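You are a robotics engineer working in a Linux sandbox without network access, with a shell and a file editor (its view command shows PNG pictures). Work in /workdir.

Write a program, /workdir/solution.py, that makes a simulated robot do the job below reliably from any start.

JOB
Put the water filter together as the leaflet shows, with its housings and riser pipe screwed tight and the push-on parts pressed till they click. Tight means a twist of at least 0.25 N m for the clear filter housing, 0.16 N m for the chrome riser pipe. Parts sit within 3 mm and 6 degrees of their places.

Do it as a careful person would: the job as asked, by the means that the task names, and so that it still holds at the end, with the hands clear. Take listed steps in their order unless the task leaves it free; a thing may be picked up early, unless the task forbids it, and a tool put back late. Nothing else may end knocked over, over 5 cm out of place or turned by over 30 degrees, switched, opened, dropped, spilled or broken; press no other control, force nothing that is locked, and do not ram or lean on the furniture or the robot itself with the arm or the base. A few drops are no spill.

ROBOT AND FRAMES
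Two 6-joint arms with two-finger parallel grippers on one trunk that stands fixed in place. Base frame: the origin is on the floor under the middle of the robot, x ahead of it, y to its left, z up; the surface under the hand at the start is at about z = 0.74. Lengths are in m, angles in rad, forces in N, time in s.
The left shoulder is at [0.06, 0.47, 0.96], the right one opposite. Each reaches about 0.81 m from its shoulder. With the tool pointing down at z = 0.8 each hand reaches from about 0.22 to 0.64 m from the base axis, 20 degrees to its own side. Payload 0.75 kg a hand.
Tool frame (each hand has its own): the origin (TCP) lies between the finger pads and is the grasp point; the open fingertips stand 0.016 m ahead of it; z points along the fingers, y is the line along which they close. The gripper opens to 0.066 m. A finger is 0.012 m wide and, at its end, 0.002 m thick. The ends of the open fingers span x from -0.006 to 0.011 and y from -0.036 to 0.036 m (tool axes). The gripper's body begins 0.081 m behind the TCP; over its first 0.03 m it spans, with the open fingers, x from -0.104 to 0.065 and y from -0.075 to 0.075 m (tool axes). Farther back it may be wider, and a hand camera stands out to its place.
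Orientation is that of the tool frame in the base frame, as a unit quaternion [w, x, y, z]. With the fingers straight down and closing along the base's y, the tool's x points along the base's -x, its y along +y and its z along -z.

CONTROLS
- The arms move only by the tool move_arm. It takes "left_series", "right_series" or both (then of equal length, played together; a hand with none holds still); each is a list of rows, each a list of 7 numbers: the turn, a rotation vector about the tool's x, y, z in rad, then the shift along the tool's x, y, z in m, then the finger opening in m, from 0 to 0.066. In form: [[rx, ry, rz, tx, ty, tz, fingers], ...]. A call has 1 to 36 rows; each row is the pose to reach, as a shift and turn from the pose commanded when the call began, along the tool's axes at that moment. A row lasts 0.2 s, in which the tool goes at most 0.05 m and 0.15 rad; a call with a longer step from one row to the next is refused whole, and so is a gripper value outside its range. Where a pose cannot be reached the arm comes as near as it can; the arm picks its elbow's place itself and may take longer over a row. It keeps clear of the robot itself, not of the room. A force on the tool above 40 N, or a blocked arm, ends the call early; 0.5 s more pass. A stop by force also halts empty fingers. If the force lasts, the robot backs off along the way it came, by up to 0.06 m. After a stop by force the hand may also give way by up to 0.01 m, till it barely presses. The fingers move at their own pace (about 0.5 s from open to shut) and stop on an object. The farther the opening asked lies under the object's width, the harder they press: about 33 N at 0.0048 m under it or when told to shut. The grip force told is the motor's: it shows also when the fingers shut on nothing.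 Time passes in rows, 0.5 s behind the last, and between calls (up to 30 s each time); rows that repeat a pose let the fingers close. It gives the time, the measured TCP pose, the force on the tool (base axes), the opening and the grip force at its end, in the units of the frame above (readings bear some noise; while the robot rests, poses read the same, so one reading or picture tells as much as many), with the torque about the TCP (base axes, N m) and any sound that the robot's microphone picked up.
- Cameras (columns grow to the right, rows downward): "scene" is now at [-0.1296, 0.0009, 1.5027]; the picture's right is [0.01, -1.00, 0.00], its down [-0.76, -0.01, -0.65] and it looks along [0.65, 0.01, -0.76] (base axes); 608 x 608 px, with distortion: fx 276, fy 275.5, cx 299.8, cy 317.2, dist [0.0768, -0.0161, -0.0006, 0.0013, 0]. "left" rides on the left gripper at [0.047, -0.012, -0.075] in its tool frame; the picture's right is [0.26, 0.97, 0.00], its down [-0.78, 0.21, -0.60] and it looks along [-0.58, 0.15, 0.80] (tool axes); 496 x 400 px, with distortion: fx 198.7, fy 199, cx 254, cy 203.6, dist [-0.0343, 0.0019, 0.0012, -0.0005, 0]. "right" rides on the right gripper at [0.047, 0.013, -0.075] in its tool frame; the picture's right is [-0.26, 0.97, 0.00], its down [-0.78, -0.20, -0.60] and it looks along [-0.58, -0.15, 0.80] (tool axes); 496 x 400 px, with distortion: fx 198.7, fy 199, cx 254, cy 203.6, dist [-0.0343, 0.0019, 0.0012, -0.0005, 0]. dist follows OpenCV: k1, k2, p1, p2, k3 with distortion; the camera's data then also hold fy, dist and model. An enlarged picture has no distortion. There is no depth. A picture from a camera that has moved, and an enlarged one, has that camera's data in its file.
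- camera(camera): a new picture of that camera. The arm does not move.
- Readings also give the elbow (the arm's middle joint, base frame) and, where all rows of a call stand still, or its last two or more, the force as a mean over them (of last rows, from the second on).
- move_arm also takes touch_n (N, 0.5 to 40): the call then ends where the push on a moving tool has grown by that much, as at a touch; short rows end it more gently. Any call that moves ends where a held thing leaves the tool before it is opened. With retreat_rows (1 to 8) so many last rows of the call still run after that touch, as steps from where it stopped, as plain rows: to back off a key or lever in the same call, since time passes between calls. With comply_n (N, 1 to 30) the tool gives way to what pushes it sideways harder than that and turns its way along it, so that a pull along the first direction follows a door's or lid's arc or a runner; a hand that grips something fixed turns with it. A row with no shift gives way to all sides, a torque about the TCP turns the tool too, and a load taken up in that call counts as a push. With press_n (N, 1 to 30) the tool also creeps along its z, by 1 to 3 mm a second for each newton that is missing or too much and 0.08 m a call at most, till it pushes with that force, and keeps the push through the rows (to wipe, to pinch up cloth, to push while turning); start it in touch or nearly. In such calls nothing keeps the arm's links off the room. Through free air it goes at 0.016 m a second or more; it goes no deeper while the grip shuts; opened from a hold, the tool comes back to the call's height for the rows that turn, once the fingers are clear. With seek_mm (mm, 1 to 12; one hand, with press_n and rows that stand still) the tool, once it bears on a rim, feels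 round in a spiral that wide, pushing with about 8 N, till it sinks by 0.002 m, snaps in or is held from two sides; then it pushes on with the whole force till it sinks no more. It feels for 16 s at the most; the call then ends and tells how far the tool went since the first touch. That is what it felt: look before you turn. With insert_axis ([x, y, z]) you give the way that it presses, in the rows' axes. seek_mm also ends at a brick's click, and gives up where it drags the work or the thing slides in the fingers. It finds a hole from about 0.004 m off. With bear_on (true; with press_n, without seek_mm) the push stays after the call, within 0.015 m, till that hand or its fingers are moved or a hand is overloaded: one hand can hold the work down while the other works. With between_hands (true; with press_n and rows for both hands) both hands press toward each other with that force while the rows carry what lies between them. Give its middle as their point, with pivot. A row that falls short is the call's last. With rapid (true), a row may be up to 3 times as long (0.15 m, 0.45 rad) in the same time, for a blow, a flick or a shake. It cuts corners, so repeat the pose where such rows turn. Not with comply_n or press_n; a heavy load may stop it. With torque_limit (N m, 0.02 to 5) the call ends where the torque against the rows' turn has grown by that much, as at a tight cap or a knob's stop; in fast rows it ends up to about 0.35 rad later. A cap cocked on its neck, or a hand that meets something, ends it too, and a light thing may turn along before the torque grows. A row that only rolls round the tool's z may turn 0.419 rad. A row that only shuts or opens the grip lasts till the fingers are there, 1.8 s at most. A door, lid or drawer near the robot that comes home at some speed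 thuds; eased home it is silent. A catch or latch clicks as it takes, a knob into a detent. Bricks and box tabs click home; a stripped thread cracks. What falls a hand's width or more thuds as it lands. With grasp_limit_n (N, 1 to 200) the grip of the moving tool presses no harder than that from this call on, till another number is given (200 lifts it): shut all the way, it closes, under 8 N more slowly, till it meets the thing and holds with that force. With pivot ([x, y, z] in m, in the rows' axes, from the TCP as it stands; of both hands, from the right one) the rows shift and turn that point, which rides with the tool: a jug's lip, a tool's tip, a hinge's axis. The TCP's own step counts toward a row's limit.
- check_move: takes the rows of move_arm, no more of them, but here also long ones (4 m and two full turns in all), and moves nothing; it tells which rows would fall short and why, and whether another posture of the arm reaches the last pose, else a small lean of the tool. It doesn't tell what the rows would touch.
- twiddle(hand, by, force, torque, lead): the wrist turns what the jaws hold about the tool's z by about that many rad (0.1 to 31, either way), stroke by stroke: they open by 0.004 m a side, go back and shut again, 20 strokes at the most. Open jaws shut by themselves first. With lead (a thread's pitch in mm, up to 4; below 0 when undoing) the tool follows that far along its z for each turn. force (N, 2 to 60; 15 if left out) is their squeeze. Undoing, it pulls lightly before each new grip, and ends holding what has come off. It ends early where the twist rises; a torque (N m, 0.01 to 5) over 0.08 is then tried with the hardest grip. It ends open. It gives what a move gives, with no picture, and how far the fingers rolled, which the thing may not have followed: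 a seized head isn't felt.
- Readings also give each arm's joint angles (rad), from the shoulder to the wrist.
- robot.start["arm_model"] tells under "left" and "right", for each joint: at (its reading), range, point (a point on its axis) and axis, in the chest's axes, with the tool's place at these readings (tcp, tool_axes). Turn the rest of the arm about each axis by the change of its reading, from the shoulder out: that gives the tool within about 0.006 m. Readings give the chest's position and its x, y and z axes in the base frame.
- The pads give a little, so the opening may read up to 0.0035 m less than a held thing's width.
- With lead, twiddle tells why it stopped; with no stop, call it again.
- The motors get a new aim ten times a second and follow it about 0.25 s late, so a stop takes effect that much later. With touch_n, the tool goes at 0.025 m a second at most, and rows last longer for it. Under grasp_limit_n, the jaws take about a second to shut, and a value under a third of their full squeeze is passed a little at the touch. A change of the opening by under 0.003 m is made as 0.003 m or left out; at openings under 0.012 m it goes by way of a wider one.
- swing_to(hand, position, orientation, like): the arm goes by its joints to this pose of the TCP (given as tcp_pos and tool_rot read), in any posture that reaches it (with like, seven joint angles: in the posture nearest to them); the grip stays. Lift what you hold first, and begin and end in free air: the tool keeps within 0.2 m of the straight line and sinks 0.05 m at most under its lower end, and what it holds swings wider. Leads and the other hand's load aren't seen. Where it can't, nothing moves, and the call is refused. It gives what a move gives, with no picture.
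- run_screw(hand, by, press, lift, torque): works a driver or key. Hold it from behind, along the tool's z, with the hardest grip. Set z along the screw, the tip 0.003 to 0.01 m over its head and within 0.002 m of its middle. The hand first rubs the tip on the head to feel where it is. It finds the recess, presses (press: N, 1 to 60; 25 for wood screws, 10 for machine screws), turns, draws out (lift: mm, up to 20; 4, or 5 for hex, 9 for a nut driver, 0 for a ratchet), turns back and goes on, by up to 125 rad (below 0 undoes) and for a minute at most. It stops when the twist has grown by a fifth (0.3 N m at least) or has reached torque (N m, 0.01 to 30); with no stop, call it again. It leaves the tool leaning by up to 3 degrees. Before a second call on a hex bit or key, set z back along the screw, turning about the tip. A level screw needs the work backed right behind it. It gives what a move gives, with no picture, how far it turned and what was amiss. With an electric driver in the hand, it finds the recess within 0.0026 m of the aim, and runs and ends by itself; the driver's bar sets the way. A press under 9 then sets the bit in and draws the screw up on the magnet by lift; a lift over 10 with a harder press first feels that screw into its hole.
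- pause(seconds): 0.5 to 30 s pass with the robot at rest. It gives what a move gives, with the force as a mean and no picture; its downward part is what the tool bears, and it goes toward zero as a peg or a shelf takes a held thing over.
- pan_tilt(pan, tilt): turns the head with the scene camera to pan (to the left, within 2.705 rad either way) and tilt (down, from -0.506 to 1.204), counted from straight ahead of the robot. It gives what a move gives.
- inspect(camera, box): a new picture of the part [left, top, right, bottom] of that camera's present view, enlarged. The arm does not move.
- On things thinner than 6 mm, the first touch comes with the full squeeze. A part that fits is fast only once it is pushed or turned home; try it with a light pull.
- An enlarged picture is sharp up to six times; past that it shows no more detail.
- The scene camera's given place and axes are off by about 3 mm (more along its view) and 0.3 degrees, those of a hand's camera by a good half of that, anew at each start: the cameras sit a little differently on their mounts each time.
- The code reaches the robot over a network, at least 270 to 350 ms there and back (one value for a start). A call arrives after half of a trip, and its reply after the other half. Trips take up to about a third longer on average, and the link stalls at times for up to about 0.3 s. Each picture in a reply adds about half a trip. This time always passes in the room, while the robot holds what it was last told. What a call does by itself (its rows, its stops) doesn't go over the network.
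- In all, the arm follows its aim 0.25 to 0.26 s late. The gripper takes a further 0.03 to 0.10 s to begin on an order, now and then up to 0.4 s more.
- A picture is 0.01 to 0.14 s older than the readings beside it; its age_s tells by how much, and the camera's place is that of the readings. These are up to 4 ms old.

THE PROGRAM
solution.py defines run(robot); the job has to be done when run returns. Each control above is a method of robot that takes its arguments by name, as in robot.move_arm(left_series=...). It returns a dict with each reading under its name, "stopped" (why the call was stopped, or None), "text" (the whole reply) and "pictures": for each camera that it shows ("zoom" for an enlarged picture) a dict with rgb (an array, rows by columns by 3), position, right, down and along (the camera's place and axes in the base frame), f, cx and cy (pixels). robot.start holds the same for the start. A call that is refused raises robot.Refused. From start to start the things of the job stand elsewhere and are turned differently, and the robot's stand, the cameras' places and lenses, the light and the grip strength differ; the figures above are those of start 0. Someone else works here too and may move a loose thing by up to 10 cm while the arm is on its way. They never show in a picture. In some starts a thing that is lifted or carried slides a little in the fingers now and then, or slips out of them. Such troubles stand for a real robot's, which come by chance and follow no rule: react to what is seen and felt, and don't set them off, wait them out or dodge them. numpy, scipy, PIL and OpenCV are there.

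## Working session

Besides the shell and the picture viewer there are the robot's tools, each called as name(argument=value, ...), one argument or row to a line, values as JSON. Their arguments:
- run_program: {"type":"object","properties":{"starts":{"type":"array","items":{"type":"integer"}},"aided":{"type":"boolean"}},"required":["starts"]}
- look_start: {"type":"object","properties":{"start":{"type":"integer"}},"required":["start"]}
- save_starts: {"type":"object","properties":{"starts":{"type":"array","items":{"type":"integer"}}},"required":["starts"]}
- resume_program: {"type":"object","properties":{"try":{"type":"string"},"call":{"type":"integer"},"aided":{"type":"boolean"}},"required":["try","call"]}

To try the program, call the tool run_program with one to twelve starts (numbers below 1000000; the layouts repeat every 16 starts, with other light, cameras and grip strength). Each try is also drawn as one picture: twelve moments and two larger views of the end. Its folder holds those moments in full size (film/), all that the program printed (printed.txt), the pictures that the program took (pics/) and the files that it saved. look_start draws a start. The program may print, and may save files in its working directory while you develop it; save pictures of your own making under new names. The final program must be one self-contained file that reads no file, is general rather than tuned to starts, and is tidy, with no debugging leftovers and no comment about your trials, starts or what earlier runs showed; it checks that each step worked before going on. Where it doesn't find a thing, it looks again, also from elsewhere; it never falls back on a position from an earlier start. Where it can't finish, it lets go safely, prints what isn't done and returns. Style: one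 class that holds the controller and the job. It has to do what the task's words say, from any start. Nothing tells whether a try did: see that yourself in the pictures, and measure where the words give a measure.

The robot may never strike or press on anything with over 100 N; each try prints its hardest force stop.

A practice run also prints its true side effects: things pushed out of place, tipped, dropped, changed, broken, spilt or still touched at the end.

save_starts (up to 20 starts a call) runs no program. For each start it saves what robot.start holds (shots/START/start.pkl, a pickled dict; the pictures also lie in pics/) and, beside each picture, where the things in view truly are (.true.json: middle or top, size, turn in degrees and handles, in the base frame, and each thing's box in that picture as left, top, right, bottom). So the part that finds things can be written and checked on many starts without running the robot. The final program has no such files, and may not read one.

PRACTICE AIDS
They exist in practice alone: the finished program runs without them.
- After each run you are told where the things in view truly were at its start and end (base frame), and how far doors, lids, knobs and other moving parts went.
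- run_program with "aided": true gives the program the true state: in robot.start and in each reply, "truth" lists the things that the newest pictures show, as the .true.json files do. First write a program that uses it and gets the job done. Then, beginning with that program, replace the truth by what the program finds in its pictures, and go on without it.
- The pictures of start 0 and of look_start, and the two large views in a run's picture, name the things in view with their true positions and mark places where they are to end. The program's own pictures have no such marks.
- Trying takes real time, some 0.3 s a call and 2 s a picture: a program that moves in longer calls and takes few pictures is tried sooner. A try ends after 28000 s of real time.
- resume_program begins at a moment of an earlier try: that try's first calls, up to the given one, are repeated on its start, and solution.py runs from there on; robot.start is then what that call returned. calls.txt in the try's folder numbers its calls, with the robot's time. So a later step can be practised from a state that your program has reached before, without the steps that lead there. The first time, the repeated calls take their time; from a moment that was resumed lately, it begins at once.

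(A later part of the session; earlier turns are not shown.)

```bash
cd /workdir; cat prog/c_vision.py prog/d_survey.py
```

```text
# ---------------------------------------------------------------- pictures

MIX = np.array([[0.2, 0.25, 0.15], [0.7, -0.7, 0], [0.4, 0.4, -0.8]], np.float32)
UNSEEN = (255, 0, 255)
FIT_ROUNDS = ((7, 3.5), (6, 2.5), (4, 1.5), (3, 1), (3, 0.8))


def as_view(picture):
    """A picture with its lens, and with the pose that the robot tells for its camera."""
    told = pose(np.column_stack([picture["right"], picture["down"], picture["along"]]), picture["position"])
    return SimpleNamespace(rgb=picture["rgb"], told=told, pose=told, dist=picture.get("dist"),
                           focal=np.array([picture["f"], picture.get("fy", picture["f"])]),
                           middle=np.array([picture["cx"], picture["cy"]]), hides=None, play=1e-5)


def project(view, points):
    local = apply(inv(view.pose), points)
    xy = local[..., :2] / np.maximum(local[..., 2:], 1e-3)
    if view.dist is not None:
        k1, k2, p1, p2, k3 = view.dist
        r2 = np.minimum((xy ** 2).sum(-1, keepdims=True), 4)
        xy = xy * (1 + r2 * (k1 + r2 * (k2 + r2 * k3)) + 2 * (xy @ [[p2], [p1]])) + r2 * [p2, p1]
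    return xy * view.focal + view.middle


def on_level(view, pixel, z):
    """Where the ray through a pixel of an undistorted picture meets a level."""
    ray = view.pose[:3, :3] @ np.r_[(pixel - view.middle) / view.focal, 1]
    return view.pose[:3, 3] + ray * (z - view.pose[2, 3]) / ray[2]


def scale_at(view, point):
    """Pixels to the metre."""
    return view.focal[0] / max(apply(inv(view.pose), point)[2], 0.02)


def in_frame(view, pixels):
    return ((pixels > 3) & (pixels < np.array(view.rgb.shape[1::-1]) - 4)).all(-1)


def seen_edges(view, thing, T):
    """The shape's edges that the picture can show: points, pixels, outward normals, is it a contour."""
    points, tangents, outward, contour = outline(thing, apply(inv(T), view.pose[:3, 3]))
    points = apply(T, points)
    pixels = project(view, points)
    along, out = (project(view, points + 1e-4 * way @ T[:3, :3].T) - pixels for way in (tangents, outward))
    normals = unit(along)[..., ::-1] * [1, -1]
    normals *= np.where((out * normals).sum((1, 2)) < 0, -1, 1)[:, None, None]
    seen = in_frame(view, pixels).all(1) & (norm(along).min(1) > 2.5e-5 * scale_at(view, apply(T, thing.centre)))
    if view.hides:
        seen[seen] = ~view.hides(points[seen].mean(1))
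    return points[seen], pixels[seen], normals[seen], contour[seen]


def nearest_edges(view, pixels, normals, reach, sigma, step, shiny):
    """For each run of points, how far off the likeliest edge lies, and how clear it is (0 to 1).

    The outline of a shiny thing is fainter than what it mirrors, so there the outermost edge counts.
    """
    offsets = np.arange(-reach, reach + 6 * shiny + 0.25, 0.5)
    probes = (pixels[:, :, None] + step * offsets[:, None] * normals[:, :, None]).astype(np.float32)
    colours = cv2.remap(view.rgb, probes.reshape(-1, len(offsets), 2), None, cv2.INTER_LINEAR, None, cv2.BORDER_REPLICATE)
    tones = colours.reshape(len(pixels), 4, -1, 3).mean(1) @ MIX.T
    slope = 2 * norm(gaussian_filter1d(tones, 1.1 if shiny else 1.4, axis=1, order=1, mode="nearest"))
    peaks = slope[:, 1:-1] * ((slope[:, 1:-1] >= slope[:, :-2]) & (slope[:, 1:-1] > slope[:, 2:]))
    clear, appeal, count = peaks / (peaks + (3 if shiny else 8)), np.sqrt(peaks), 4 * reach - 1
    if shiny:
        appeal = clear = 1.25 * clear[:, :count] * (1 - 0.9 * np.max([clear[:, k:k + count] for k in range(3, 13)], 0))
    best = (appeal * np.exp(-0.5 * (offsets[1:count + 1] / sigma) ** 2)).argmax(1)
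    rows = np.arange(len(best))
    a, b, c = (slope[rows, best + k] for k in range(3))
    return step * (offsets[best + 1] + 0.25 * np.clip((a - c) / (a - 2 * b + c - 1e-9), -1, 1)), clear[rows, best]


def fit(views, thing, T, prior, guess=None, shifts=None):
    """Lays the shape's edges on those of the pictures.

    prior is the covariance of a turn about the shape's centre and a shift, around the pose T. The fit begins
    at guess, displaced in some pictures by shifts ({index: pixels}). Each picture may slide by its play (m).
    """
    centre = apply(T, thing.centre)
    scales = [scale_at(view, centre) for view in views]
    belief = np.diag(np.r_[np.zeros(6), np.repeat([(view.play * scale) ** -2 for view, scale in zip(views, scales)], 2)])
    belief[:6, :6] = inv(prior)
    x = np.zeros(len(belief))
    if guess is not None:
        x[:6] = size_of(about(-centre, guess @ inv(T)))
    for reach, sigma in ((0, 2),) * bool(shifts) + FIT_ROUNDS:
        rows = []
        for k in range(len(views)) if reach else shifts:
            view, step = views[k], max(1.0, 0.0004 * scales[k])
            points, pixels, normals, _ = seen_edges(view, thing, about(centre, nudge(x)) @ T)
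            if len(points) < 4:
                continue
            if reach:
                found, clear = nearest_edges(view, pixels + x[6 + 2 * k:8 + 2 * k], normals, reach, sigma, step, thing.colour == "chrome")
            else:
                found, clear = normals.mean(1) @ shifts[k], np.full(len(points), 0.5)
            pull = np.stack([((project(view, points + 1e-5 * way) - pixels) * normals).sum(2) / 1e-5 for way in np.eye(3)], -1)
            J = np.zeros((len(points), len(x)))
            J[:, :6] = np.concatenate([np.cross(points - centre - x[3:6], pull), pull], -1).mean(1)
            J[:, 6 + 2 * k:8 + 2 * k] = normals.mean(1)
            rows.append((J / step, found / step, clear))
        if not rows:
            return SimpleNamespace(pose=T, centre=centre, offset=np.zeros(6), cov=prior, quality=0.0, count=0)
        J, found, clear = (np.concatenate(column) for column in zip(*rows))
        change, miss = np.zeros(len(x)), found * bool(reach)
        for _ in range(5):
            weight = clear / (miss ** 2 + sigma ** 2 / 4) / 4
            information = J.T @ (J * weight[:, None]) + belief
            change = np.linalg.solve(information, J.T @ (weight * found) - belief @ x)
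            miss = found - J @ change
        x = x + change
    return SimpleNamespace(pose=about(centre, nudge(x)) @ T, centre=centre, offset=x[:6], cov=inv(information)[:6, :6],
                           quality=(clear * np.exp(-0.5 * (miss / 0.7) ** 2)).sum() / (len(miss) + 3), count=len(miss))


def search(view, thing, poses, reach, coarse, paints=None):
    """Slides the shape, in each pose, over the picture by up to reach pixels: (score, pose, shift), best first."""
    templates = []
    for T in poses:
        _, pixels, normals, contour = seen_edges(view, thing, T)
        if len(pixels) < 6:
            continue
        pixels, normals = pixels.mean(1), normals.mean(1)
        parts = [(pixels, np.rint(bearing(normals) / PI * 8).astype(int) % 8, 1.0)]
        if paints:
            inner = apply(T, thing.painted[facing(thing, thing.painted, apply(inv(T), view.pose[:3, 3]))])
            outer = (pixels + 2.5 * coarse * normals)[contour]
            parts += [(project(view, inner), 8, 1.0), (outer, 8, -0.6)]
        templates.append((T, [part for part in parts if len(part[0])]))
    if not templates:
        return []
    span = int(reach / coarse) + 1
    every = np.concatenate([pixels for _, parts in templates for pixels, _, _ in parts])
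    corner = np.floor(every.min(0) / coarse - span - 2) * coarse
    size = (np.ceil((every.max(0) - corner) / coarse) + span + 3).astype(int)
    to_window = np.array([[1, 0, -corner[0]], [0, 1, -corner[1]]]) / coarse

    def window(image):
        image = cv2.GaussianBlur(image, (0, 0), 0.5 * coarse)
        return cv2.warpAffine(image, to_window, tuple(size), borderMode=cv2.BORDER_REPLICATE).astype(np.float32)

    tones = window(view.rgb) @ MIX.T
    dx, dy = cv2.Sobel(tones, -1, 1, 0) / 8, cv2.Sobel(tones, -1, 0, 1) / 8
    slopes = [norm(dx * float(np.cos(a)) + dy * float(np.sin(a))) for a in np.arange(8) * PI / 8]
    layers = [slope / (slope + 8) - 0.5 * cross / (cross + 8) for slope, cross in zip(slopes, slopes[4:] + slopes[:4])]
    if paints:
        layers.append(window(paints[thing.colour]) / 255)
    results = []
    for T, parts in templates:
        score = np.zeros((2 * span + 1, 2 * span + 1), np.float32)
        for pixels, which, weight in parts:
            cells = np.rint((pixels - corner) / coarse).astype(int) - span
            total = np.zeros_like(score)
            for (u, v), k in zip(cells.tolist(), np.broadcast_to(which, len(cells)).tolist()):
                total += layers[k][v:v + len(score), u:u + len(score)]
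            score += total * (weight / len(cells))
        _, best, _, cell = cv2.minMaxLoc(score)
        results.append((best, T, (np.array(cell) - span) * coarse))
    return sorted(results, key=lambda result: -result[0])


def track(views, thing, T, prior):
    """The best fit of a shape that lies somewhere within the covariance prior of the pose T."""
    centre = apply(T, thing.centre)
    count = int(min(30, (np.trace(prior[:3, :3]) * thing.radius ** 2) / 0.002 ** 2))
    turns = np.random.default_rng(0).multivariate_normal(np.zeros(6), prior, count)
    poses = [T] + [about(centre, nudge(turn)) @ T for turn in turns]
    reach = 0.004 + 2 * np.sqrt(np.linalg.eigvalsh(prior[3:, 3:]).max())
    starts = [(T, None)]
    for k, view in enumerate(views):
        scale = scale_at(view, centre)
        matches = search(view, thing, poses, reach * scale, max(2, scale * 0.0008))
        starts += [(guess, {k: shift}) for _, guess, shift in matches[:1 + 2 // len(views)]]
    return max((fit(views, thing, T, prior, *start) for start in starts), key=lambda result: result.quality)


def plan_view(views):
    """Joins pictures of one camera into one that looks straight down on the table."""
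    eye, step, size = views[0].pose[:3, 3], 0.0008, (1700, 1000)
    plan = as_view({"rgb": None, "position": eye, "right": [0, -1, 0], "down": [-1, 0, 0], "along": [0, 0, -1],
                    "f": (eye[2] - TABLE) / step, "cx": (0.68 - eye[1]) / step, "cy": (0.98 - eye[0]) / step})
    coarse = grid(0.98 - (np.arange(size[1] // 10) * 10 + 4.5) * step, 0.68 - (np.arange(size[0] // 10) * 10 + 4.5) * step, [TABLE])
    plan.rgb, total = np.zeros((*size[::-1], 3), np.uint8), np.zeros(size[::-1], np.float32)
    for view in views:
        pixels = cv2.resize(project(view, coarse).reshape(size[1] // 10, -1, 2).astype(np.float32), size)
        border = np.minimum(pixels, np.float32(view.rgb.shape[1::-1]) - pixels).min(2)
        weight = np.clip(border - 3, 0, 1 if view is views[-1] else 40) ** 2
        part, shared = cv2.remap(view.rgb, pixels, None, cv2.INTER_CUBIC), (total * weight)[::8, ::8] > 0
        gain = np.median((plan.rgb[::8, ::8][shared] + 1.0) / (part[::8, ::8][shared] + 1.0)) if shared.any() else 1
        plan.rgb = cv2.blendLinear(plan.rgb, cv2.convertScaleAbs(part, alpha=gain), total, weight)
        total += weight
    plan.rgb[total == 0] = UNSEEN
    return plan


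# ---------------------------------------------------------------- the table as a map of heights

CELL = 0.002
MAP_CORNER, MAP_SIZE = np.array([-0.1, -0.9]), (600, 900)
DECK = np.array([0.174, 0, 0.85])


def cells(points):
    index = ((points[..., :2] - MAP_CORNER) / CELL).astype(int)
    return np.clip(index[..., 0], 0, MAP_SIZE[0] - 1), np.clip(index[..., 1], 0, MAP_SIZE[1] - 1)


def relief(things):
    heights = np.full(MAP_SIZE, TABLE, np.float32)
    heights[:cells(DECK)[0]] = DECK[2]
    for shoulder in SHOULDER.values():
        cv2.circle(heights, np.array(cells(shoulder))[::-1].tolist(), 58, 0.94, -1)
    for thing in things:
        points = apply(thing.pose, thing.shape.skin)
        np.maximum.at(heights, cells(points), points[:, 2].astype(np.float32))
    return cv2.morphologyEx(heights, cv2.MORPH_CLOSE, np.ones((2, 2)), anchor=(0, 0))


def widened(heights, radius):
    size = 2 * round(abs(radius) / CELL) + 1
    return (cv2.dilate if radius > 0 else cv2.erode)(heights, cv2.getStructuringElement(cv2.MORPH_ELLIPSE, (size, size)))


def laid(thing, turn):
    """The shape so turned, with its centre over the origin and its lowest point at height 0."""
    x, y, _ = apply(turn, thing.centre)
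    return at(-x, -y, -apply(turn, thing.skin)[:, 2].min()) @ turn


def set_down(thing, T, heights):
    """The pose T, raised or lowered until the shape's first piece rests on the map."""
    foot = apply(T, thing.foot)
    foot = foot[foot[:, 2] < foot[:, 2].min() + 0.0004]
    return at(z=np.percentile(heights[cells(foot)], 92) - foot[:, 2].min()) @ T


def toppled(thing, T, heights):
    """The pose T, tipped a little and lowered until the shape's weight can sink no farther on the map."""
    centre, points = apply(T, thing.skin.mean(0)), apply(T, thing.skin)
    points = points[points[:, 2] < heights[cells(points)] + 0.015]
    lifts = np.c_[np.cross(points - centre, UP)[:, :2], np.ones(len(points))]
    sunk = linprog([0, 0, 1], -lifts, points[:, 2] - heights[cells(points)], bounds=[(-0.35, 0.35)] * 2 + [(None, None)])
    return about(centre, nudge(np.r_[sunk.x[:2], 0, 0, 0, sunk.x[2]])) @ T if sunk.success else T


# The ways in which each part can rest: its turn, over what range its heading matters, and how likely it is.
UPRIGHT = (np.eye(4), 0, 1)
RESTS = {
    "ring": [UPRIGHT], "housing": [UPRIGHT, (ry(1.595), 2 * PI, 1)], "connector": [(ry(PI / 2), 2 * PI, 1)],
    **{colour: [UPRIGHT, (ry(PI / 2), PI, 1)] for colour in ("white", "black", "green")},
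    "riser": [UPRIGHT, (ry(1.675), 2 * PI, 1)], "knob": [UPRIGHT, (ry(PI), 0, 0.85), (ry(PI / 2), 2 * PI, 0.9)],
    "spout": [(np.eye(4), 2 * PI, 0.8), (rx(0.15) @ ry(PI / 2), 2 * PI, 1), (rx(0.15) @ ry(-PI / 2), 2 * PI, 1)],
}


# ---------------------------------------------------------------- finding things

# Where each paint lies in (green - red, blue - green) / brightness, its spread there, and its range of brightness.
PAINTS = {
    "red": (-0.8, -0.03, 0.16, 0.15, 9), "orange": (-0.57, -0.3, 0.14, 0.2, 9), "blue": (0.24, 0.6, 0.2, 0.12, 9),
    "green": (0.62, -0.45, 0.18, 0.12, 9), "mint": (0.24, -0.17, 0.14, 0.25, 9), "black": (0, 0, 9, -1, 0.22),
    "white": (-0.01, -0.02, 0.07, 0.68, 9), "chrome": (-0.02, -0.02, 0.07, 0.2, 9), "wood": (-0.12, -0.18, 0.07, 0.4, 9),
}


def white_in(rgb):
    """The colour that white has in a picture of the table."""
    pixels = rgb[::4, ::4].reshape(-1, 3) + 1.0
    pixels = pixels[(pixels.max(1) < 245) & (pixels.min(1) >= np.median(pixels.min(1)))]
    pale = pixels[:, 2] ** 2 / pixels[:, 0]
    return np.median(pixels[pale >= np.percentile(pale, 88)], 0)


def paints_in(rgb, white):
    """For each paint, a picture of how much each pixel looks like it."""
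    smooth = cv2.GaussianBlur(rgb, (0, 0), 1)
    red, green, blue = cv2.split(smooth / np.float32(white))
    bright = np.maximum(np.maximum(red, green), blue) + 0.02
    a, b = (green - red) / bright, (blue - green) / bright
    paints = {}
    for name, (a0, b0, spread, low, high) in PAINTS.items():
        like = np.exp(-0.5 * (((a - a0) ** 2 + (b - b0) ** 2) / spread ** 2) ** 2)
        paints[name] = np.uint8(255 * like * np.clip(np.minimum(bright - low, high - bright) / 0.08 + 0.5, 0, 1))
    yellow = cv2.blur(a - 0.75 * b, (7, 7))
    paints["beige"] = np.uint8(paints["wood"] * np.clip((yellow - np.median(yellow[::4, ::4])) / 0.04, 0, 1))
    busy = cv2.blur(abs(bright - cv2.blur(bright, (9, 9))), (9, 9))
    paints["chrome"] = np.uint8(paints["chrome"] * np.clip(busy / 0.03 - 0.3, 0, 1))
    glare = cv2.morphologyEx(np.uint8(smooth[..., 0] > 248), cv2.MORPH_OPEN, np.ones((55, 55))) > 0
    paints["wood"][glare], paints["white"][glare] = 255, 0
    return paints


def strike_out(view, paints, thing, T):
    """Takes a thing that has been found out of the paints that it could show."""
    mask = np.zeros(view.rgb.shape[:2], np.uint8)
    points = thing.hull if thing.radius < 0.1 else np.r_[thing.hull, thing.hull * [1, 1, 0]]
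    cv2.fillConvexPoly(mask, cv2.convexHull(np.int32(project(view, apply(T, points)))), 1)
    mask = cv2.dilate(mask, np.ones((9, 9))) > 0
    for name, paint in paints.items():
        if thing is LEAFLET or name in ("white", "chrome", thing.colour):
            paint[mask] = 0


def patches(view, paints, thing, count):
    """The middles of the largest patches of a shape's paint."""
    radius = thing.radius * scale_at(view, on_level(view, np.array(view.rgb.shape[1::-1]) / 2, TABLE))
    mass = cv2.resize(paints[thing.colour], None, fx=0.25, fy=0.25, interpolation=cv2.INTER_AREA)
    mass = cv2.GaussianBlur(mass / np.float32(255), (0, 0), radius / 8)
    seeds, first = [], mass.max()
    while len(seeds) < count and mass.max() > max(0.3 * first, 0.04):
        cell = cv2.minMaxLoc(mass)[3]
        seeds.append(np.array(cell) * 4 + 1.5)
        cv2.circle(mass, cell, int(radius / 4) + 1, 0, -1)
    return seeds


def resting_prior(shift, height, lean, turn=0.15):
    return np.diag([lean, lean, turn, shift, shift, height]) ** 2


def slid(view, thing, T, shift):
    """The pose T, moved at its height so that the shape shifts by so many pixels."""
    centre = apply(T, thing.centre)
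    return at(*(on_level(view, project(view, centre) + shift, centre[2]) - centre)) @ T


def unexplained(view, paint, thing, T):
    """The share of the patches of paint under a shape that it doesn't cover."""
    scale, pixels = scale_at(view, apply(T, thing.centre)), project(view, apply(T, thing.skin))
    size, corner = int(4 * thing.radius * scale), pixels.mean(0) - 2 * thing.radius * scale
    paint = cv2.warpAffine(paint, np.c_[np.eye(2), -corner], (size, size))
    covered, brush = np.zeros_like(paint), np.ones((int(0.002 * scale) * 2 + 1,) * 2)
    covered[tuple(np.clip(pixels - corner, 0, size - 1).astype(int).T[::-1])] = 1
    covered = cv2.dilate(covered, brush) > 0
    _, labels = cv2.connectedComponents(cv2.dilate(np.uint8(paint > 100), brush))
    touched = np.isin(labels, labels[covered]) & (paint > 100)
    return (touched & ~covered).sum() / (touched.sum() + 1)


def best_fit(views, paints, thing, poses, prior, coarse):
    """Of these first guesses, the one that comes to match the pictures best: (score, pose)."""
    best = (0.0, None)
    for result in (fit(views, thing, T, prior) for T in poses):
        for match, T, shift in search(views[0], thing, [result.pose], coarse, coarse, paints):
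            if thing.radius < 0.1:
                match -= unexplained(views[0], paints[thing.colour], thing, slid(views[0], thing, T, shift))
            best = max(best, (match + 2 * result.quality, T), key=lambda match: match[0])
    return best


def locate_large(view, paints, thing, span):
    """The best place in a plan view for a shape that stands on the table, turned by up to span: (score, pose)."""
    found, guesses = [], []
    for y in (-0.4, 0, 0.4):
        found += search(view, thing, at(0.55, y, TABLE) @ rz(np.arange(-span, span, 0.08)), 300, 6, paints)[:3]
    for _, T, shift in sorted(found, key=lambda match: -match[0])[:4]:
        T = slid(view, thing, T, shift)
        for _, U, shift in search(view, thing, T @ rz(np.arange(-3, 4) * 0.02), 30, 2, paints)[:1]:
            guesses.append(slid(view, thing, U, shift))
    return best_fit([view], paints, thing, guesses, resting_prior(0.008, 0.001, 0.003), 2)


def locate(views, paints, kind, seed, heights):
    """The best resting place for a part whose paint shows near the seed in the first picture: (score, pose)."""
    view, thing, best = views[0], SHAPES[kind], (0.0, None)
    scale = scale_at(view, on_level(view, seed, TABLE + 0.02))
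    coarse = max(2, scale * 0.001)
    for turn, span, likely in RESTS[kind]:
        poses, lying = [], at(z=TABLE + 0.008) @ laid(thing, turn)
        for heading in np.arange(0, span + 1e-6, min(0.011 / thing.radius, 0.26)):
            middle = apply(rz(heading) @ lying, thing.painted.mean(0))
            poses.append(at(*(on_level(view, seed, middle[2]) - middle)) @ rz(heading) @ lying)
        guesses, matches = [], search(view, thing, poses, 1.3 * thing.radius * scale, coarse, paints)
        opposite = [match for match in matches if match[1][:3, 2] @ matches[0][1][:3, 2] < -0.8]
        for _, T, shift in matches[:3] + opposite[:2]:
            T = slid(view, thing, T, shift)
            level = set_down(thing, T, heights)
            uneven = np.ptp(heights[cells(apply(level, thing.hull))]) > 0.002
            for U in [level, toppled(thing, level, heights)] if uneven else [level]:
                guesses.append(slid(view, thing, U, project(view, apply(T, thing.centre)) - project(view, apply(U, thing.centre))))
        score, T = best_fit(views, paints, thing, guesses, resting_prior(0.005, 0.004, 0.08), coarse)
        best = max(best, (score * likely, T), key=lambda match: match[0])
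    return best


SIGHT_LINE = np.r_[np.arange(1.5, 30, 1.5), np.geomspace(30, 500, 45)][:, None, None] / 1000


def blocker(eye, heights, arms, loads):
    """A test for points that the eye can't see behind the map, the arms (links, opening) and their loads."""
    def hides(points):
        probes = points + np.minimum(SIGHT_LINE, norm(eye - points)[:, None] - 0.035) * unit(eye - points)
        hit = probes[..., 2] < heights[cells(probes)] - 0.001
        hit[:2] = False
        for (upper, fore, _, tool), opening in arms:
            hit |= in_gripper(apply(inv(tool), probes), opening, 0.001)
            hit |= (abs(apply(inv(fore), probes) - [0.15, 0, 0]) < [0.2, 0.04, 0.04]).all(-1)
            hit |= (abs(apply(inv(upper), probes) - [0, 0, 0.15]) < [0.06, 0.06, 0.2]).all(-1)
        for load in loads:
            hit |= within(load.shape, apply(inv(load.pose), probes))
        return hit.any(0)
    return hides
```

```bash
cd /workdir; cat prog/e_grasps.py; sed -n 1,330p prog/f_job.py
```

```text
# ---------------------------------------------------------------- grasps

STANDOFF, CRUISE = 0.065, 0.86
AZIMUTHS = np.arange(24) * PI / 12
LEANS = (0, 0.2, 0.4, 0.6, 0.8, 1.0, 1.2, 1.4)

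# Where a part can be held: height, width, and how much less good that is than the best hold.
CARTRIDGE_HOLDS = [(0.064, 0.0286, 0), (0.045, 0.0286, 0.4), (0.072, 0.0286, 0.8)]
HOLDS = {
    "ring": [(-0.001, 0.004, 0), (0.001, 0.004, 0.7), (0.003, 0.004, 1.2)],
    "white": CARTRIDGE_HOLDS, "black": CARTRIDGE_HOLDS, "green": CARTRIDGE_HOLDS,
    "housing": [(0.062, 0.0508, 0), (0.046, 0.0508, 0.4)],
    "connector": [(0.019, 0.018, 0), (0.022, 0.018, 0.3)],
    "riser": [(0.05, 0.015, 0), (0.066, 0.015, 0.3), (0.034, 0.015, 0.4)],
    "spout": [(0.007, 0.024, 0), (0.013, 0.024, 0), (0.019, 0.024, 0), (0.033, 0.007, 2)],
    "knob": [(0.009, 0.0256, 0)],
}


def hold(z, lean, roll, reach, y=0.0):
    """The tool in a part's frame, when the part's axis passes between the pads, reach beyond the TCP."""
    return at(0, y, z) @ aim(0, lean, roll) @ at(-0.003, 0, -reach)


@lru_cache(maxsize=None)
def grasps(kind):
    """All the ways to hold a part, each at all azimuths: tool poses in its frame, widths and costs."""
    leans = {"ring": LEANS[1:6], "knob": np.arange(0, 3.1, 0.2)}.get(kind, LEANS)
    reaches = {"ring": (0.016,), "housing": (0.002,)}.get(kind, (0.005, 0.0085, 0.012))
    found = []
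    for (z, width, cost), lean, roll, reach in product(HOLDS[kind], leans, (0, PI), reaches):
        poses = rz(AZIMUTHS) @ hold(z, lean, roll, reach, 0.0245 * (kind == "ring"))
        points = apply(inv(poses if kind == "spout" else poses[:1]), SHAPES[kind].hull)
        clash = (in_gripper(points, width + 0.003, 0) | in_gripper(points, width + PLAY, 0)).any(1)
        cost += 0.4 * lean + 12 * (reach - reaches[0]) + 1.2e4 * (reach - reaches[0]) ** 2
        if not clash.all():
            found.append((poses, width, np.where(clash, np.inf, np.full(len(poses), cost))))
    return [np.array(column) for column in zip(*found)]


def obstacles(things):
    """The map of heights, widened by several margins (mm)."""
    heights = relief(things)
    return {margin: widened(heights, margin / 1000) for margin in (-2, 2, 6, 14, 28)}


def depth_in(heights, points):
    """How far the deepest of each set of points lies in the map."""
    return (heights[cells(points)] - points[..., 2]).max(-1)


def crowding(maps, hand, q, tools, widths):
    """How close the arm comes to other things in each of these poses; infinite where it would hit them."""
    body = np.concatenate([apply(tools, BODY), apply(links(hand, q)[1], FOREARM)], -2)
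    cost = np.where(depth_in(maps[14], body) > -0.006, np.inf, 0.7 * (depth_in(maps[28], body) > -0.02))
    free = np.isfinite(cost)
    fingers = apply(tools[free], fingers_at(widths[free]))
    where = cells(fingers)
    depth = {margin: (maps[margin][where] - fingers[..., 2]).max(-1) for margin in (-2, 2, 6, 14)}
    cost[free] += (np.where(depth[-2] > 0.0015, np.inf, 0) + 0.4 * (depth[2] > -0.0015)
                   + np.clip((depth[2] - 0.001) * 1200, 0, 5) + np.clip((depth[6] - 0.002) * 200, 0, 1.2)
                   + np.clip((depth[14] - 0.003) * 50, 0, 0.4))
    return cost


def best_pair(kind, picks, places, on_seat):
    """The best hand and grasp for a pick and a place, and how the part is spun about its axis at the place."""
    poses, widths, costs = grasps(kind)
    spins = (AZIMUTHS - AZIMUTHS[:, None] + PI / 2) % (2 * PI) - PI / 2
    if kind != "spout":
        turning = 0 * spins
    else:
        turning = np.where(on_seat & (spins > -0.6) & (spins < PI + 0.6), 2 + 0.5 * abs(spins), np.inf)
        np.fill_diagonal(turning, 0)
    totals = {hand: (costs + picks[hand])[:, :, None] + places[hand][:, None] + turning for hand in picks if hand in places}
    hand = min(totals, key=lambda hand: totals[hand].min())
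    k, before, after = np.unravel_index(totals[hand].argmin(), totals[hand].shape)
    return {"cost": totals[hand].min(), "hand": hand, "grasp": poses[k, before], "width": widths[k], "spin": spins[before, after]}


def best_stretch(costs, lengths):
    """The run of samples that best combines length and ease: (cost, first index, last index)."""
    options = [(costs[k:k + n + 1].max() + costs[k:k + n + 1].mean() + 14 / n, k, k + n)
               for n in lengths for k in range(len(costs) - n)]
    return min(options)


# ---------------------------------------------------------------- the job

def fitting(kind, x, stops, rest, seat, **ways):
    """A step. Heights of the part's foot over the table: where it meets things, where it rests, where it ends."""
    return SimpleNamespace(kind=kind, x=x, stops=stops, rest=rest, seat=seat,
                           **{"reach": 0.69, "pitch": 0, "strokes": (), "shoulder": None, **ways})


def strokes(z, width, reach, angle, squeeze, tight=None):
    """Turning by a grip at this height; it ends after angle, or when the twist stays above tight (N m)."""
    return SimpleNamespace(z=z, width=width, reach=reach, angle=angle, squeeze=squeeze, tight=tight)


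LEAFLET_STEPS = [
    [fitting("ring", x, (0.044,), 0.0475, 0.030) for x in BOSS_X],
    [fitting(colour, x, (0.048,), 0.030, 0.030) for colour, x in zip(("white", "black", "green"), BOSS_X)],
    [fitting("housing", x, (0.11, 0.044), 0.0425, 0.0335, reach=0.68, pitch=0.003,
             strokes=[strokes(0.06, 0.0508, 0.002, 17.8, 20), strokes(0.06, 0.0508, 0.002, 9, 26, 0.26)])
     for x in BOSS_X],
    [fitting("connector", SOCKET_X, (0.044,), 0.035, 0.0325, shoulder=(0.028, 0.01))],
    [fitting("riser", STUD_X, (0.042,), 0.036, 0.030, reach=0.675, pitch=0.0015,
             strokes=[strokes(0.062, 0.015, 0.003, 24, 20), strokes(0.01, 0.0276, 0.009, 9, 200, 0.18)])],
    [fitting("spout", STUD_X, (0.118,), 0.1085, 0.1065, shoulder=(0.0275, 0.007))],
    [fitting("knob", STUD_X, (0.1435,), 0.135, 0.133, shoulder=(0.016, 0))],
]
PIVOT_X, BOSS_WIDTH = 0.145, 0.0426
SWIVEL = strokes(0.033, 0.007, 0.012, 0, 200)

# The unknowns: the base's place and turn, the scene camera's error, and for each arm the errors of its joints,
# of its camera's mount and of its shoulder's place.
SLOTS = {"scene": slice(3, 9), "left": slice(9, 24), "right": slice(24, 39)}
DOUBT = np.r_[10, 10, 30, 5, 5, 5, 3, 3, 5, [25, 10, 12, 45, 45, 45, 3, 3, 3, 1.5, 1.5, 2, 2, 2, 2] * 2] / 1000
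DRIFT = np.r_[0.15, 0.15, 0.8, np.zeros(6), [0.3, 0.3, 0.3, 0.6, 0.6, 0.6, *np.zeros(9)] * 2] / 1000

# The scene camera's enlarged pictures of the table: middle and size. The last one fills the gaps.
TILES = [(0.405, y, 0.42) for y in (0.39, 0.13, -0.13, -0.39)] + [(0.72, y, 0.51) for y in (0.35, 0, -0.35)] + [(0.6, 0, 1.7)]
PLAUSIBLE, SURE = 1.2, 1.6


class FilterJob:
    """Controller and job. A step that goes wrong raises RuntimeError; it is then cleared up and tried again."""

    def __init__(self, robot):
        self.robot, self.reading, self.snapped = robot, None, False
        self.lenses = {camera: as_view(picture) for camera, picture in robot.start["pictures"].items()}
        self.state, self.cov = np.zeros(len(DOUBT)), np.diag(DOUBT ** 2)
        self.arms = {hand: SimpleNamespace(q=None, command=None, bias=np.zeros(6), opening=WIDE, load=None, halted=False,
                                           unlucky=[]) for hand in HANDS}
        self.note(robot.start)
        for hand, arm in self.arms.items():
            arm.mount = inv(forward(hand, arm.q)) @ self.lenses[hand].told
        self.steps = [[SimpleNamespace(**vars(step), part=None, turned=0, fast=False, done=False) for step in group] for group in LEAFLET_STEPS]
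        self.parts = [SimpleNamespace(kind=step.kind, shape=SHAPES[step.kind], pose=None, seat=None, last=None)
                      for group in self.steps for step in group]
        self.props, self.assembly, self.built_in, self.front, self.drags = [], BASE, [], DECK[0], 0

    # ------------------------------------------------------------ what is known

    def note(self, reading):
        self.reading = reading
        self.snapped |= "snap" in str(reading.get("heard"))
        for hand, arm in self.arms.items():
            q = np.delete(reading[hand + "_joint angles"], 2)
            J, miss = jacobian(hand, q)[3:], reading[hand + "_tcp_pos"] - forward(hand, q)[:3, 3]
            arm.q = q + J.T @ np.linalg.solve(J @ J.T + 0.035 * np.eye(3), miss)

    def base(self, state=None):
        x, y, turn = (self.state if state is None else state)[:3]
        return at(x, y, TABLE) @ rz(turn)

    def tool(self, hand, q=None, state=None):
        """Where the tool truly is at these joint readings."""
        error = (self.state if state is None else state)[SLOTS[hand]]
        return at(*error[12:]) @ forward(hand, (self.arms[hand].q if q is None else q) + error[:6])

    def joints(self, hand, T):
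        """The joint readings at which the tool truly has the pose T."""
        error = self.state[SLOTS[hand]]
        return inverse(hand, at(*-error[12:]) @ T) - error[:6]

    def camera_pose(self, view, state):
        error = state[SLOTS[view.camera]]
        if view.camera == "scene":
            return self.lenses["scene"].told @ nudge(error) @ inv(self.lenses["scene"].told) @ view.told
        return self.tool(view.camera, view.q, state) @ inv(forward(view.camera, view.q)) @ view.told @ nudge(error[6:12])

    def things(self, *without):
        """All that stands on the table, but for these parts (and the base, if BASE is among them)."""
        for part in self.parts:
            if part.seat is not None:
                part.pose = self.base() @ part.seat
        things = self.props + [SimpleNamespace(shape=BASE, pose=self.base())] + self.parts
        return [thing for thing in things
                if thing.pose is not None and not any(other is thing or other is thing.shape for other in without)]

    def loose(self, kind=None):
        return [part for part in self.parts if part.pose is not None and part.seat is None and kind in (None, part.kind)]

    # ------------------------------------------------------------ moving

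    def resync(self, hand):
        """Makes the robot's aim known again, by sending the arm to where it is, or else a little higher."""
        arm = self.arms[hand]
        for rise in (0, 0.015, 0.04):
            q = arm.q + np.linalg.pinv(jacobian(hand, arm.q), 0.02) @ [0, 0, 0, rise / 2, 0, rise]
            arm.command, arm.bias = q + slack(hand, q)[0], np.zeros(6)
            T = forward(hand, arm.command)
            with suppress(self.robot.Refused):
                return self.note(self.robot.swing_to(
                    hand=hand, position=T[:3, 3].tolist(), like=np.insert(arm.command, 2, 0).tolist(),
                    orientation=np.roll(Rotation.from_matrix(T[:3, :3]).as_quat(), 1).tolist()))
        raise RuntimeError(f"the {hand} arm is stuck")

    def drive(self, hand, commands, **options):
        """Plays joint commands as rows of tool poses."""
        arm, stops = self.arms[hand], np.array([self.arms[hand].command, *commands])
        if np.isnan(stops).any():
            raise RuntimeError(f"a pose is out of the {hand} arm's reach")
        counts = (strides(forward(hand, stops)) / (3 if options.get("rapid") else 1)).astype(int) + 1
        rows = np.concatenate([np.linspace(a, b, count + 1)[1:] for a, b, count in zip(stops, stops[1:], counts)])
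        for batch in np.array_split(rows, (len(rows) + 35) // 36):
            series = size_of(inv(forward(hand, arm.command)) @ forward(hand, batch))
            self.note(self.robot.move_arm(**{hand + "_series": np.insert(series, 6, arm.opening, 1).tolist()}, **options))
            arm.command, stopped = batch[-1], self.reading["stopped"]
            arm.halted = bool(stopped)
            if stopped or "out of reach" in self.reading["text"]:
                self.resync(hand)
                raise RuntimeError(stopped or f"the {hand} arm fell short")

    def follow(self, hand, path, learn=False, **options):
        """Takes the joints along a path, leading each by its sag and by its friction."""
        arm, commands = self.arms[hand], []
        sag, friction = slack(hand, arm.q)
        side = np.clip((arm.command - arm.q - sag - arm.bias) / friction, -1, 1)
        for before, q in zip([arm.q, *path], path):
            side = np.clip(side + (q - before) / 0.0006, -1, 1)
            sag, friction = slack(hand, q)
            commands.append(q + sag + arm.bias + side * friction)
        self.drive(hand, commands, **options)
        if learn:
            arm.bias = np.clip(arm.bias + 0.3 * (path[-1] - arm.q), -0.008, 0.008)

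    def move(self, hand, T, step=0.015, learn=False):
        self.follow(hand, self.joints(hand, between(self.tool(hand), T, step)), learn)

    def settle(self, hand, T, tolerance, tries=4, tip=np.zeros(3)):
        """Moves in free air until the readings agree with the pose, at this point of the tool's frame."""
        for _ in range(tries):
            miss = apply(self.tool(hand), tip) - apply(T, tip)
            if norm(miss * [1, 1, 0.5]) < tolerance and norm(size_of(inv(T) @ self.tool(hand))[:3]) < 20 * tolerance:
                break
            self.move(hand, T, learn=True)

    def pushing(self, hand, T, force):
        """The joint command with which the tool, held at the pose T, exerts this force."""
        q = self.joints(hand, T)
        J, (sag, friction) = jacobian(hand, q), slack(hand, q)
        side = np.clip(3 * np.linalg.solve(J, np.r_[0, 0, 0, unit(force)]), -1, 1)
        return q + sag + self.arms[hand].bias + side * friction + J[3:].T @ force / STIFFNESS

    def press(self, hand, T, newtons):
        command = self.pushing(hand, T, -newtons * UP)
        self.drive(hand, [*np.linspace(self.arms[hand].command, command, 5)[1:], command])

    def relax(self, hand):
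        arm = self.arms[hand]
        self.drive(hand, np.linspace(arm.command, arm.q + slack(hand, arm.q)[0] + arm.bias, 3)[1:])

    def grip(self, hand, opening, squeeze=200):
        self.arms[hand].opening = min(opening, WIDE)
        self.drive(hand, [self.arms[hand].command], grasp_limit_n=squeeze)

    def grips(self, hand, width):
        return max(width - 0.005, 0.0008) < self.reading[hand + "_opening"] < width + 0.003

    def backed(self, hand, tools, distance=STANDOFF):
        """Tool poses drawn back along the tool, or rather upward where that would straighten the wrist."""
        straight = ~(self.joints(hand, tools @ at(z=-STANDOFF))[..., 4:5] > 0.3)
        return at(*np.moveaxis(distance * unit(3 * straight * UP - tools[..., :3, 2]), -1, 0)) @ tools

    def let_go(self, hand, width):
        """Opens the fingers and draws them back."""
        self.relax(hand)
        self.grip(hand, width + PLAY)
        self.arms[hand].load = None
        self.move(hand, self.backed(hand, self.tool(hand)))

    def route(self, hand, goal):
        """Joint angles that lead up, across and down to the goal, over the things on the table."""
        arm = self.arms[hand]
        points = np.r_[BODY, fingers_at(max(arm.opening - PLAY, 0))[::5]]
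        if arm.load:
            points = np.r_[points, apply(inv(arm.load.grasp), arm.load.part.shape.hull[::4])]
        heights = widened(relief(self.things()), 0.028)
        roomy, best = np.maximum(heights + 0.025, CRUISE), (np.inf, None)

        def rising(q, level):
            T = self.tool(hand, q)
            ladder = self.joints(hand, at(z=np.arange(0.025, level - apply(T, points)[:, 2].min() + 0.02, 0.025)) @ T)
            return [q, *ladder[np.cumsum(strain(ladder)) < np.inf]]

        for level, arch in product((0, CRUISE, 0.89, 0.92, 0.95), (0, 0.12, 0.3)):
            up, down = rising(arm.q, level), rising(goal, level)
            share = np.linspace(0, 1, 40)[:, None]
            across = up[-1] + share * (down[-1] - up[-1]) - arch * np.sqrt(4 * share * (1 - share)) * np.eye(6)[1]
            tools = self.tool(hand, across)
            swept = np.concatenate([apply(tools, points), apply(links(hand, across)[1], FOREARM)], 1)
            depth = over(depth_in(roomy, swept)) + 10 * over(depth_in(heights, swept))
            cost = 1000 * depth[1:] @ norm(np.diff(swept[..., :2], axis=0)).max(1) + 0.08 * len(up + down) + 3 * arch
            if cost < best[0]:
                gone = np.r_[0, np.cumsum(strides(tools))]
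                marks = np.linspace(0, gone[-1], int(gone[-1] * 1.15) + 3)[1:]
                best = (cost, [*up[1:], *np.transpose([np.interp(marks, gone, joint) for joint in across.T]), *down[-2::-1]])
        return np.array(best[1])

    def travel(self, hand, T, give_way=True):
        goal, other = self.joints(hand, T), OTHER[hand]
        if np.isnan(goal).any():
            raise RuntimeError(f"a pose is out of the {hand} arm's reach")
        path = self.route(hand, goal)
        if give_way and norm(skeleton(hand, path)[:, :, None] - skeleton(other, self.arms[other].q)).min() < 0.13:
            self.park(other)
        self.arms[hand].bias = np.zeros(6)
        self.follow(hand, path)

    def park(self, hand):
        T = at(0.27, -0.6 * SIDE[hand], 1.1) @ aim(-0.3 * SIDE[hand], 0)
        if norm(self.tool(hand)[:3, 3] - T[:3, 3]) > 0.04:
            self.travel(hand, T, give_way=False)

    def effort(self, hand, tools, widths, maps, rise=0.0):
        """The cost of each tool pose, from which the arm must also be able to draw back, and to rise by so much."""
        q = self.joints(hand, tools)
        lean = np.arccos(np.clip(-tools[..., 2, 2], -1, 1))
        off_deck = (tools[..., 0, 3] > DECK[0] + 0.06) | (tools[..., 2, 3] > 0.9)
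        cost = np.where((lean < 1.42) & off_deck, strain(q) + 2 * over(lean - 0.9), np.inf)
        for T in self.arms[hand].unlucky:
            cost += 1.2 * ((norm((tools - T)[..., :3, 3]) < 0.09) & (norm((tools - T)[..., :3, :3]).max(-1) < 0.35))
        fine = cost < 8
        for others in [self.backed(hand, tools[fine])] + [at(z=rise) @ tools[fine]] * (rise > 0):
            cost[fine] += 0.3 * strain(self.joints(hand, others))
        fine = cost < 8
        cost[fine] += crowding(maps, hand, q[fine], tools[fine], np.broadcast_to(widths, cost.shape)[fine])
        return np.where(fine, cost, np.inf)

    # ------------------------------------------------------------ looking

    def present_view(self, camera):
        """A camera's lens at its present pose."""
        view = SimpleNamespace(**vars(self.lenses[camera]), camera=camera)
        if camera != "scene":
            view.q = self.arms[camera].q
            view.told = forward(camera, view.q) @ self.arms[camera].mount
        view.pose = self.camera_pose(view, self.state)
        return view

    def picture(self, camera, point, size):
        """An enlarged picture of so many metres round a point."""
        whole = self.present_view(camera)
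        frame = np.array(whole.rgb.shape[1::-1])
        half = np.minimum(max(size / 2 * scale_at(whole, point), frame[0] / 12), frame / 2)
        middle = np.clip(project(whole, point), half, frame - half)
        box = np.r_[middle - half, middle + half].astype(int).tolist()
        view = as_view(self.robot.inspect(camera=camera, box=box)["pictures"]["zoom"])
        view.camera, view.play = camera, 0.0015
        if camera in HANDS:
            view.q = self.arms[camera].q = inverse(camera, view.told @ inv(self.arms[camera].mount))
        view.pose = self.camera_pose(view, self.state)
        return view

    def screen(self, views, *without):
        """Tells the views what stands in their way."""
        heights, arms, loads = relief(self.things(*without)), [], []
        for hand, arm in self.arms.items():
            frames = links(hand, arm.q + self.state[SLOTS[hand]][:6])
            arms.append(((*frames[:3], self.tool(hand)), self.reading[hand + "_opening"]))
            if arm.load and not any(arm.load.part is other for other in without):
                loads.append(SimpleNamespace(shape=arm.load.part.shape, pose=self.tool(hand) @ inv(arm.load.grasp)))
        for view in views:
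            view.hides = blocker(view.pose[:3, 3], heights, arms, loads)
        return views

    def sight(self, view):
        """Finds the base in a picture, and learns from it where the base, the camera and its arm truly are."""
        self.cov += np.diag(DRIFT ** 2)
        view.pose, view.play, view.on_base, base = self.camera_pose(view, self.state), 1e-5, None, self.base()
        self.screen([view], BASE, *self.built_in)
        centre = apply(base, self.assembly.centre)
        H = np.transpose([size_of(about(-centre, view.pose @ inv(self.camera_pose(view, state)) @ self.base(state) @ inv(base)))
                          for state in self.state + 1e-6 * np.eye(len(DOUBT))]) / 1e-6
        spread = H @ self.cov @ H.T
        found = track([view], self.assembly, base, 3 * spread + resting_prior(0.001, 0.001, 0.003, 0.003))
        if found.quality < 0.27 or found.count < 25:
            return False
        total = spread + 4 * found.cov + resting_prior(0.0002, 0.0002, 0.001, 0.001)
        total *= max(1.0, found.offset @ inv(total) @ found.offset / 25)
        gain = self.cov @ H.T @ inv(total)
        self.state, self.cov = self.state + gain @ found.offset, self.cov - gain @ total @ gain.T
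        view.on_base = inv(found.pose) @ view.pose
        return True

    def views_of_seat(self, point, size):
        """Pictures from all the cameras that face a point of the base, each placed by the base that it shows."""
        views = [self.picture(camera, point, size) for camera in ("scene", *HANDS)
                 if camera == "scene" or self.faces(camera, point, 0)]
        if not any([self.sight(view) for view in views]):
            raise RuntimeError("the base isn't where it was")
        for view in views:
            placed = view.on_base is not None
            view.pose = self.base() @ view.on_base if placed else self.camera_pose(view, self.state)
            view.play = 0.00015 if placed else 0.0015
        return views

    def faces(self, hand, point, border):
        view = self.present_view(hand)
        u, v = project(view, point) / view.rgb.shape[1::-1]
        return 0 < apply(inv(view.pose), point)[2] < 0.55 and border < u < 1 - border and border < v < 1 - 7 * border

    def look(self, hand, point, distance, turns=(-0.5, 0, 0.5), leans=(0.3, 0.6, 0.9), rolls=(0, PI)):
        """Points a hand's camera at a point, from the easiest of these directions that has a free view."""
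        arm, maps = self.arms[hand], obstacles(self.things())
        turn, lean, roll, farther = grid(turns, leans, rolls, (1, 1.2, 1.45, 1.8)).T
        spot = apply(arm.mount, distance * farther[:, None] * unit(np.array([0, -0.55, 1])))
        tools = at(*point) @ aim(bearing(point - SHOULDER[hand]) + turn, lean, roll) @ at(*-spot.T)
        cost = self.effort(hand, tools, WIDE, maps) + 3 * farther + 100 * over(0.9 - apply(tools, FINGERS)[..., 2].min(1))
        scene = unit(self.lenses["scene"].told[:3, 3] - point)
        for k in np.flatnonzero(cost < np.inf):
            eye, q = apply(tools[k], arm.mount[:3, 3]), self.joints(hand, tools[k])
            cost[k] += 3 * blocker(eye, maps[6], [], [])(point[None] + 0.045 * unit(eye - point))[0]
            cost[k] += 0.2 * abs(q - arm.q).max() + 30 * over(0.11 - norm(np.cross(skeleton(hand, q) - point, scene)).min())
        if cost.min() < np.inf:
            arm.opening = WIDE
            self.travel(hand, tools[cost.argmin()])
        return cost.min() < np.inf

    def calibrate(self, hand):
        centre, seen = apply(self.base(), 0.04 * UP), 0
        for turn, lean, roll in ((0, 0.3, 0), (0.7, 0.7, 0), (0.5, 0.6, 1.3), (-0.5, 0.6, -1.3), (-0.7, 0.7, 0), (0, 0.8, 2.5)):
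            if self.look(hand, centre, 0.2, (turn, turn / 2), (lean, lean + 0.2), (roll,)):
                seen += self.sight(self.picture(hand, centre, 0.6))
        self.park(hand)
        if seen < 3:
            raise RuntimeError(f"the {hand} hand's camera didn't find the base")

    # ------------------------------------------------------------ finding things

    def paints_of(self, view):
        """A picture's paints, without the things that are known."""
        paints = paints_in(view.rgb, white_in(view.rgb))
        for thing in self.things(GREEN_BOARD, BEIGE_BOARD):
            strike_out(view, paints, thing.shape, thing.pose)
        return paints

    def survey_table(self):
        """Finds the table's edge, the leaflet, the base and the boards. Gives the plan view that shows them."""
        for hand in HANDS:
            self.park(hand)
        plan = plan_view([self.picture("scene", np.array([x, y, TABLE]), size) for x, y, size in TILES])
        paints = paints_in(plan.rgb, white_in(plan.rgb))
        rows = np.flatnonzero(paints["wood"].mean(1) > 80).max() - 22
        plan.rgb, plan.camera, paints = plan.rgb[:rows], "scene", {name: paint[:rows] for name, paint in paints.items()}
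        self.front, self.props = on_level(plan, np.array([0, rows]), TABLE)[0], []
        for thing in (LEAFLET, GREEN_BOARD, BEIGE_BOARD):
            score, T = locate_large(plan, paints, thing, 0.6)
            if score > 0.9:
                self.props.append(SimpleNamespace(shape=thing, pose=T))
                strike_out(plan, paints, thing, T)
```

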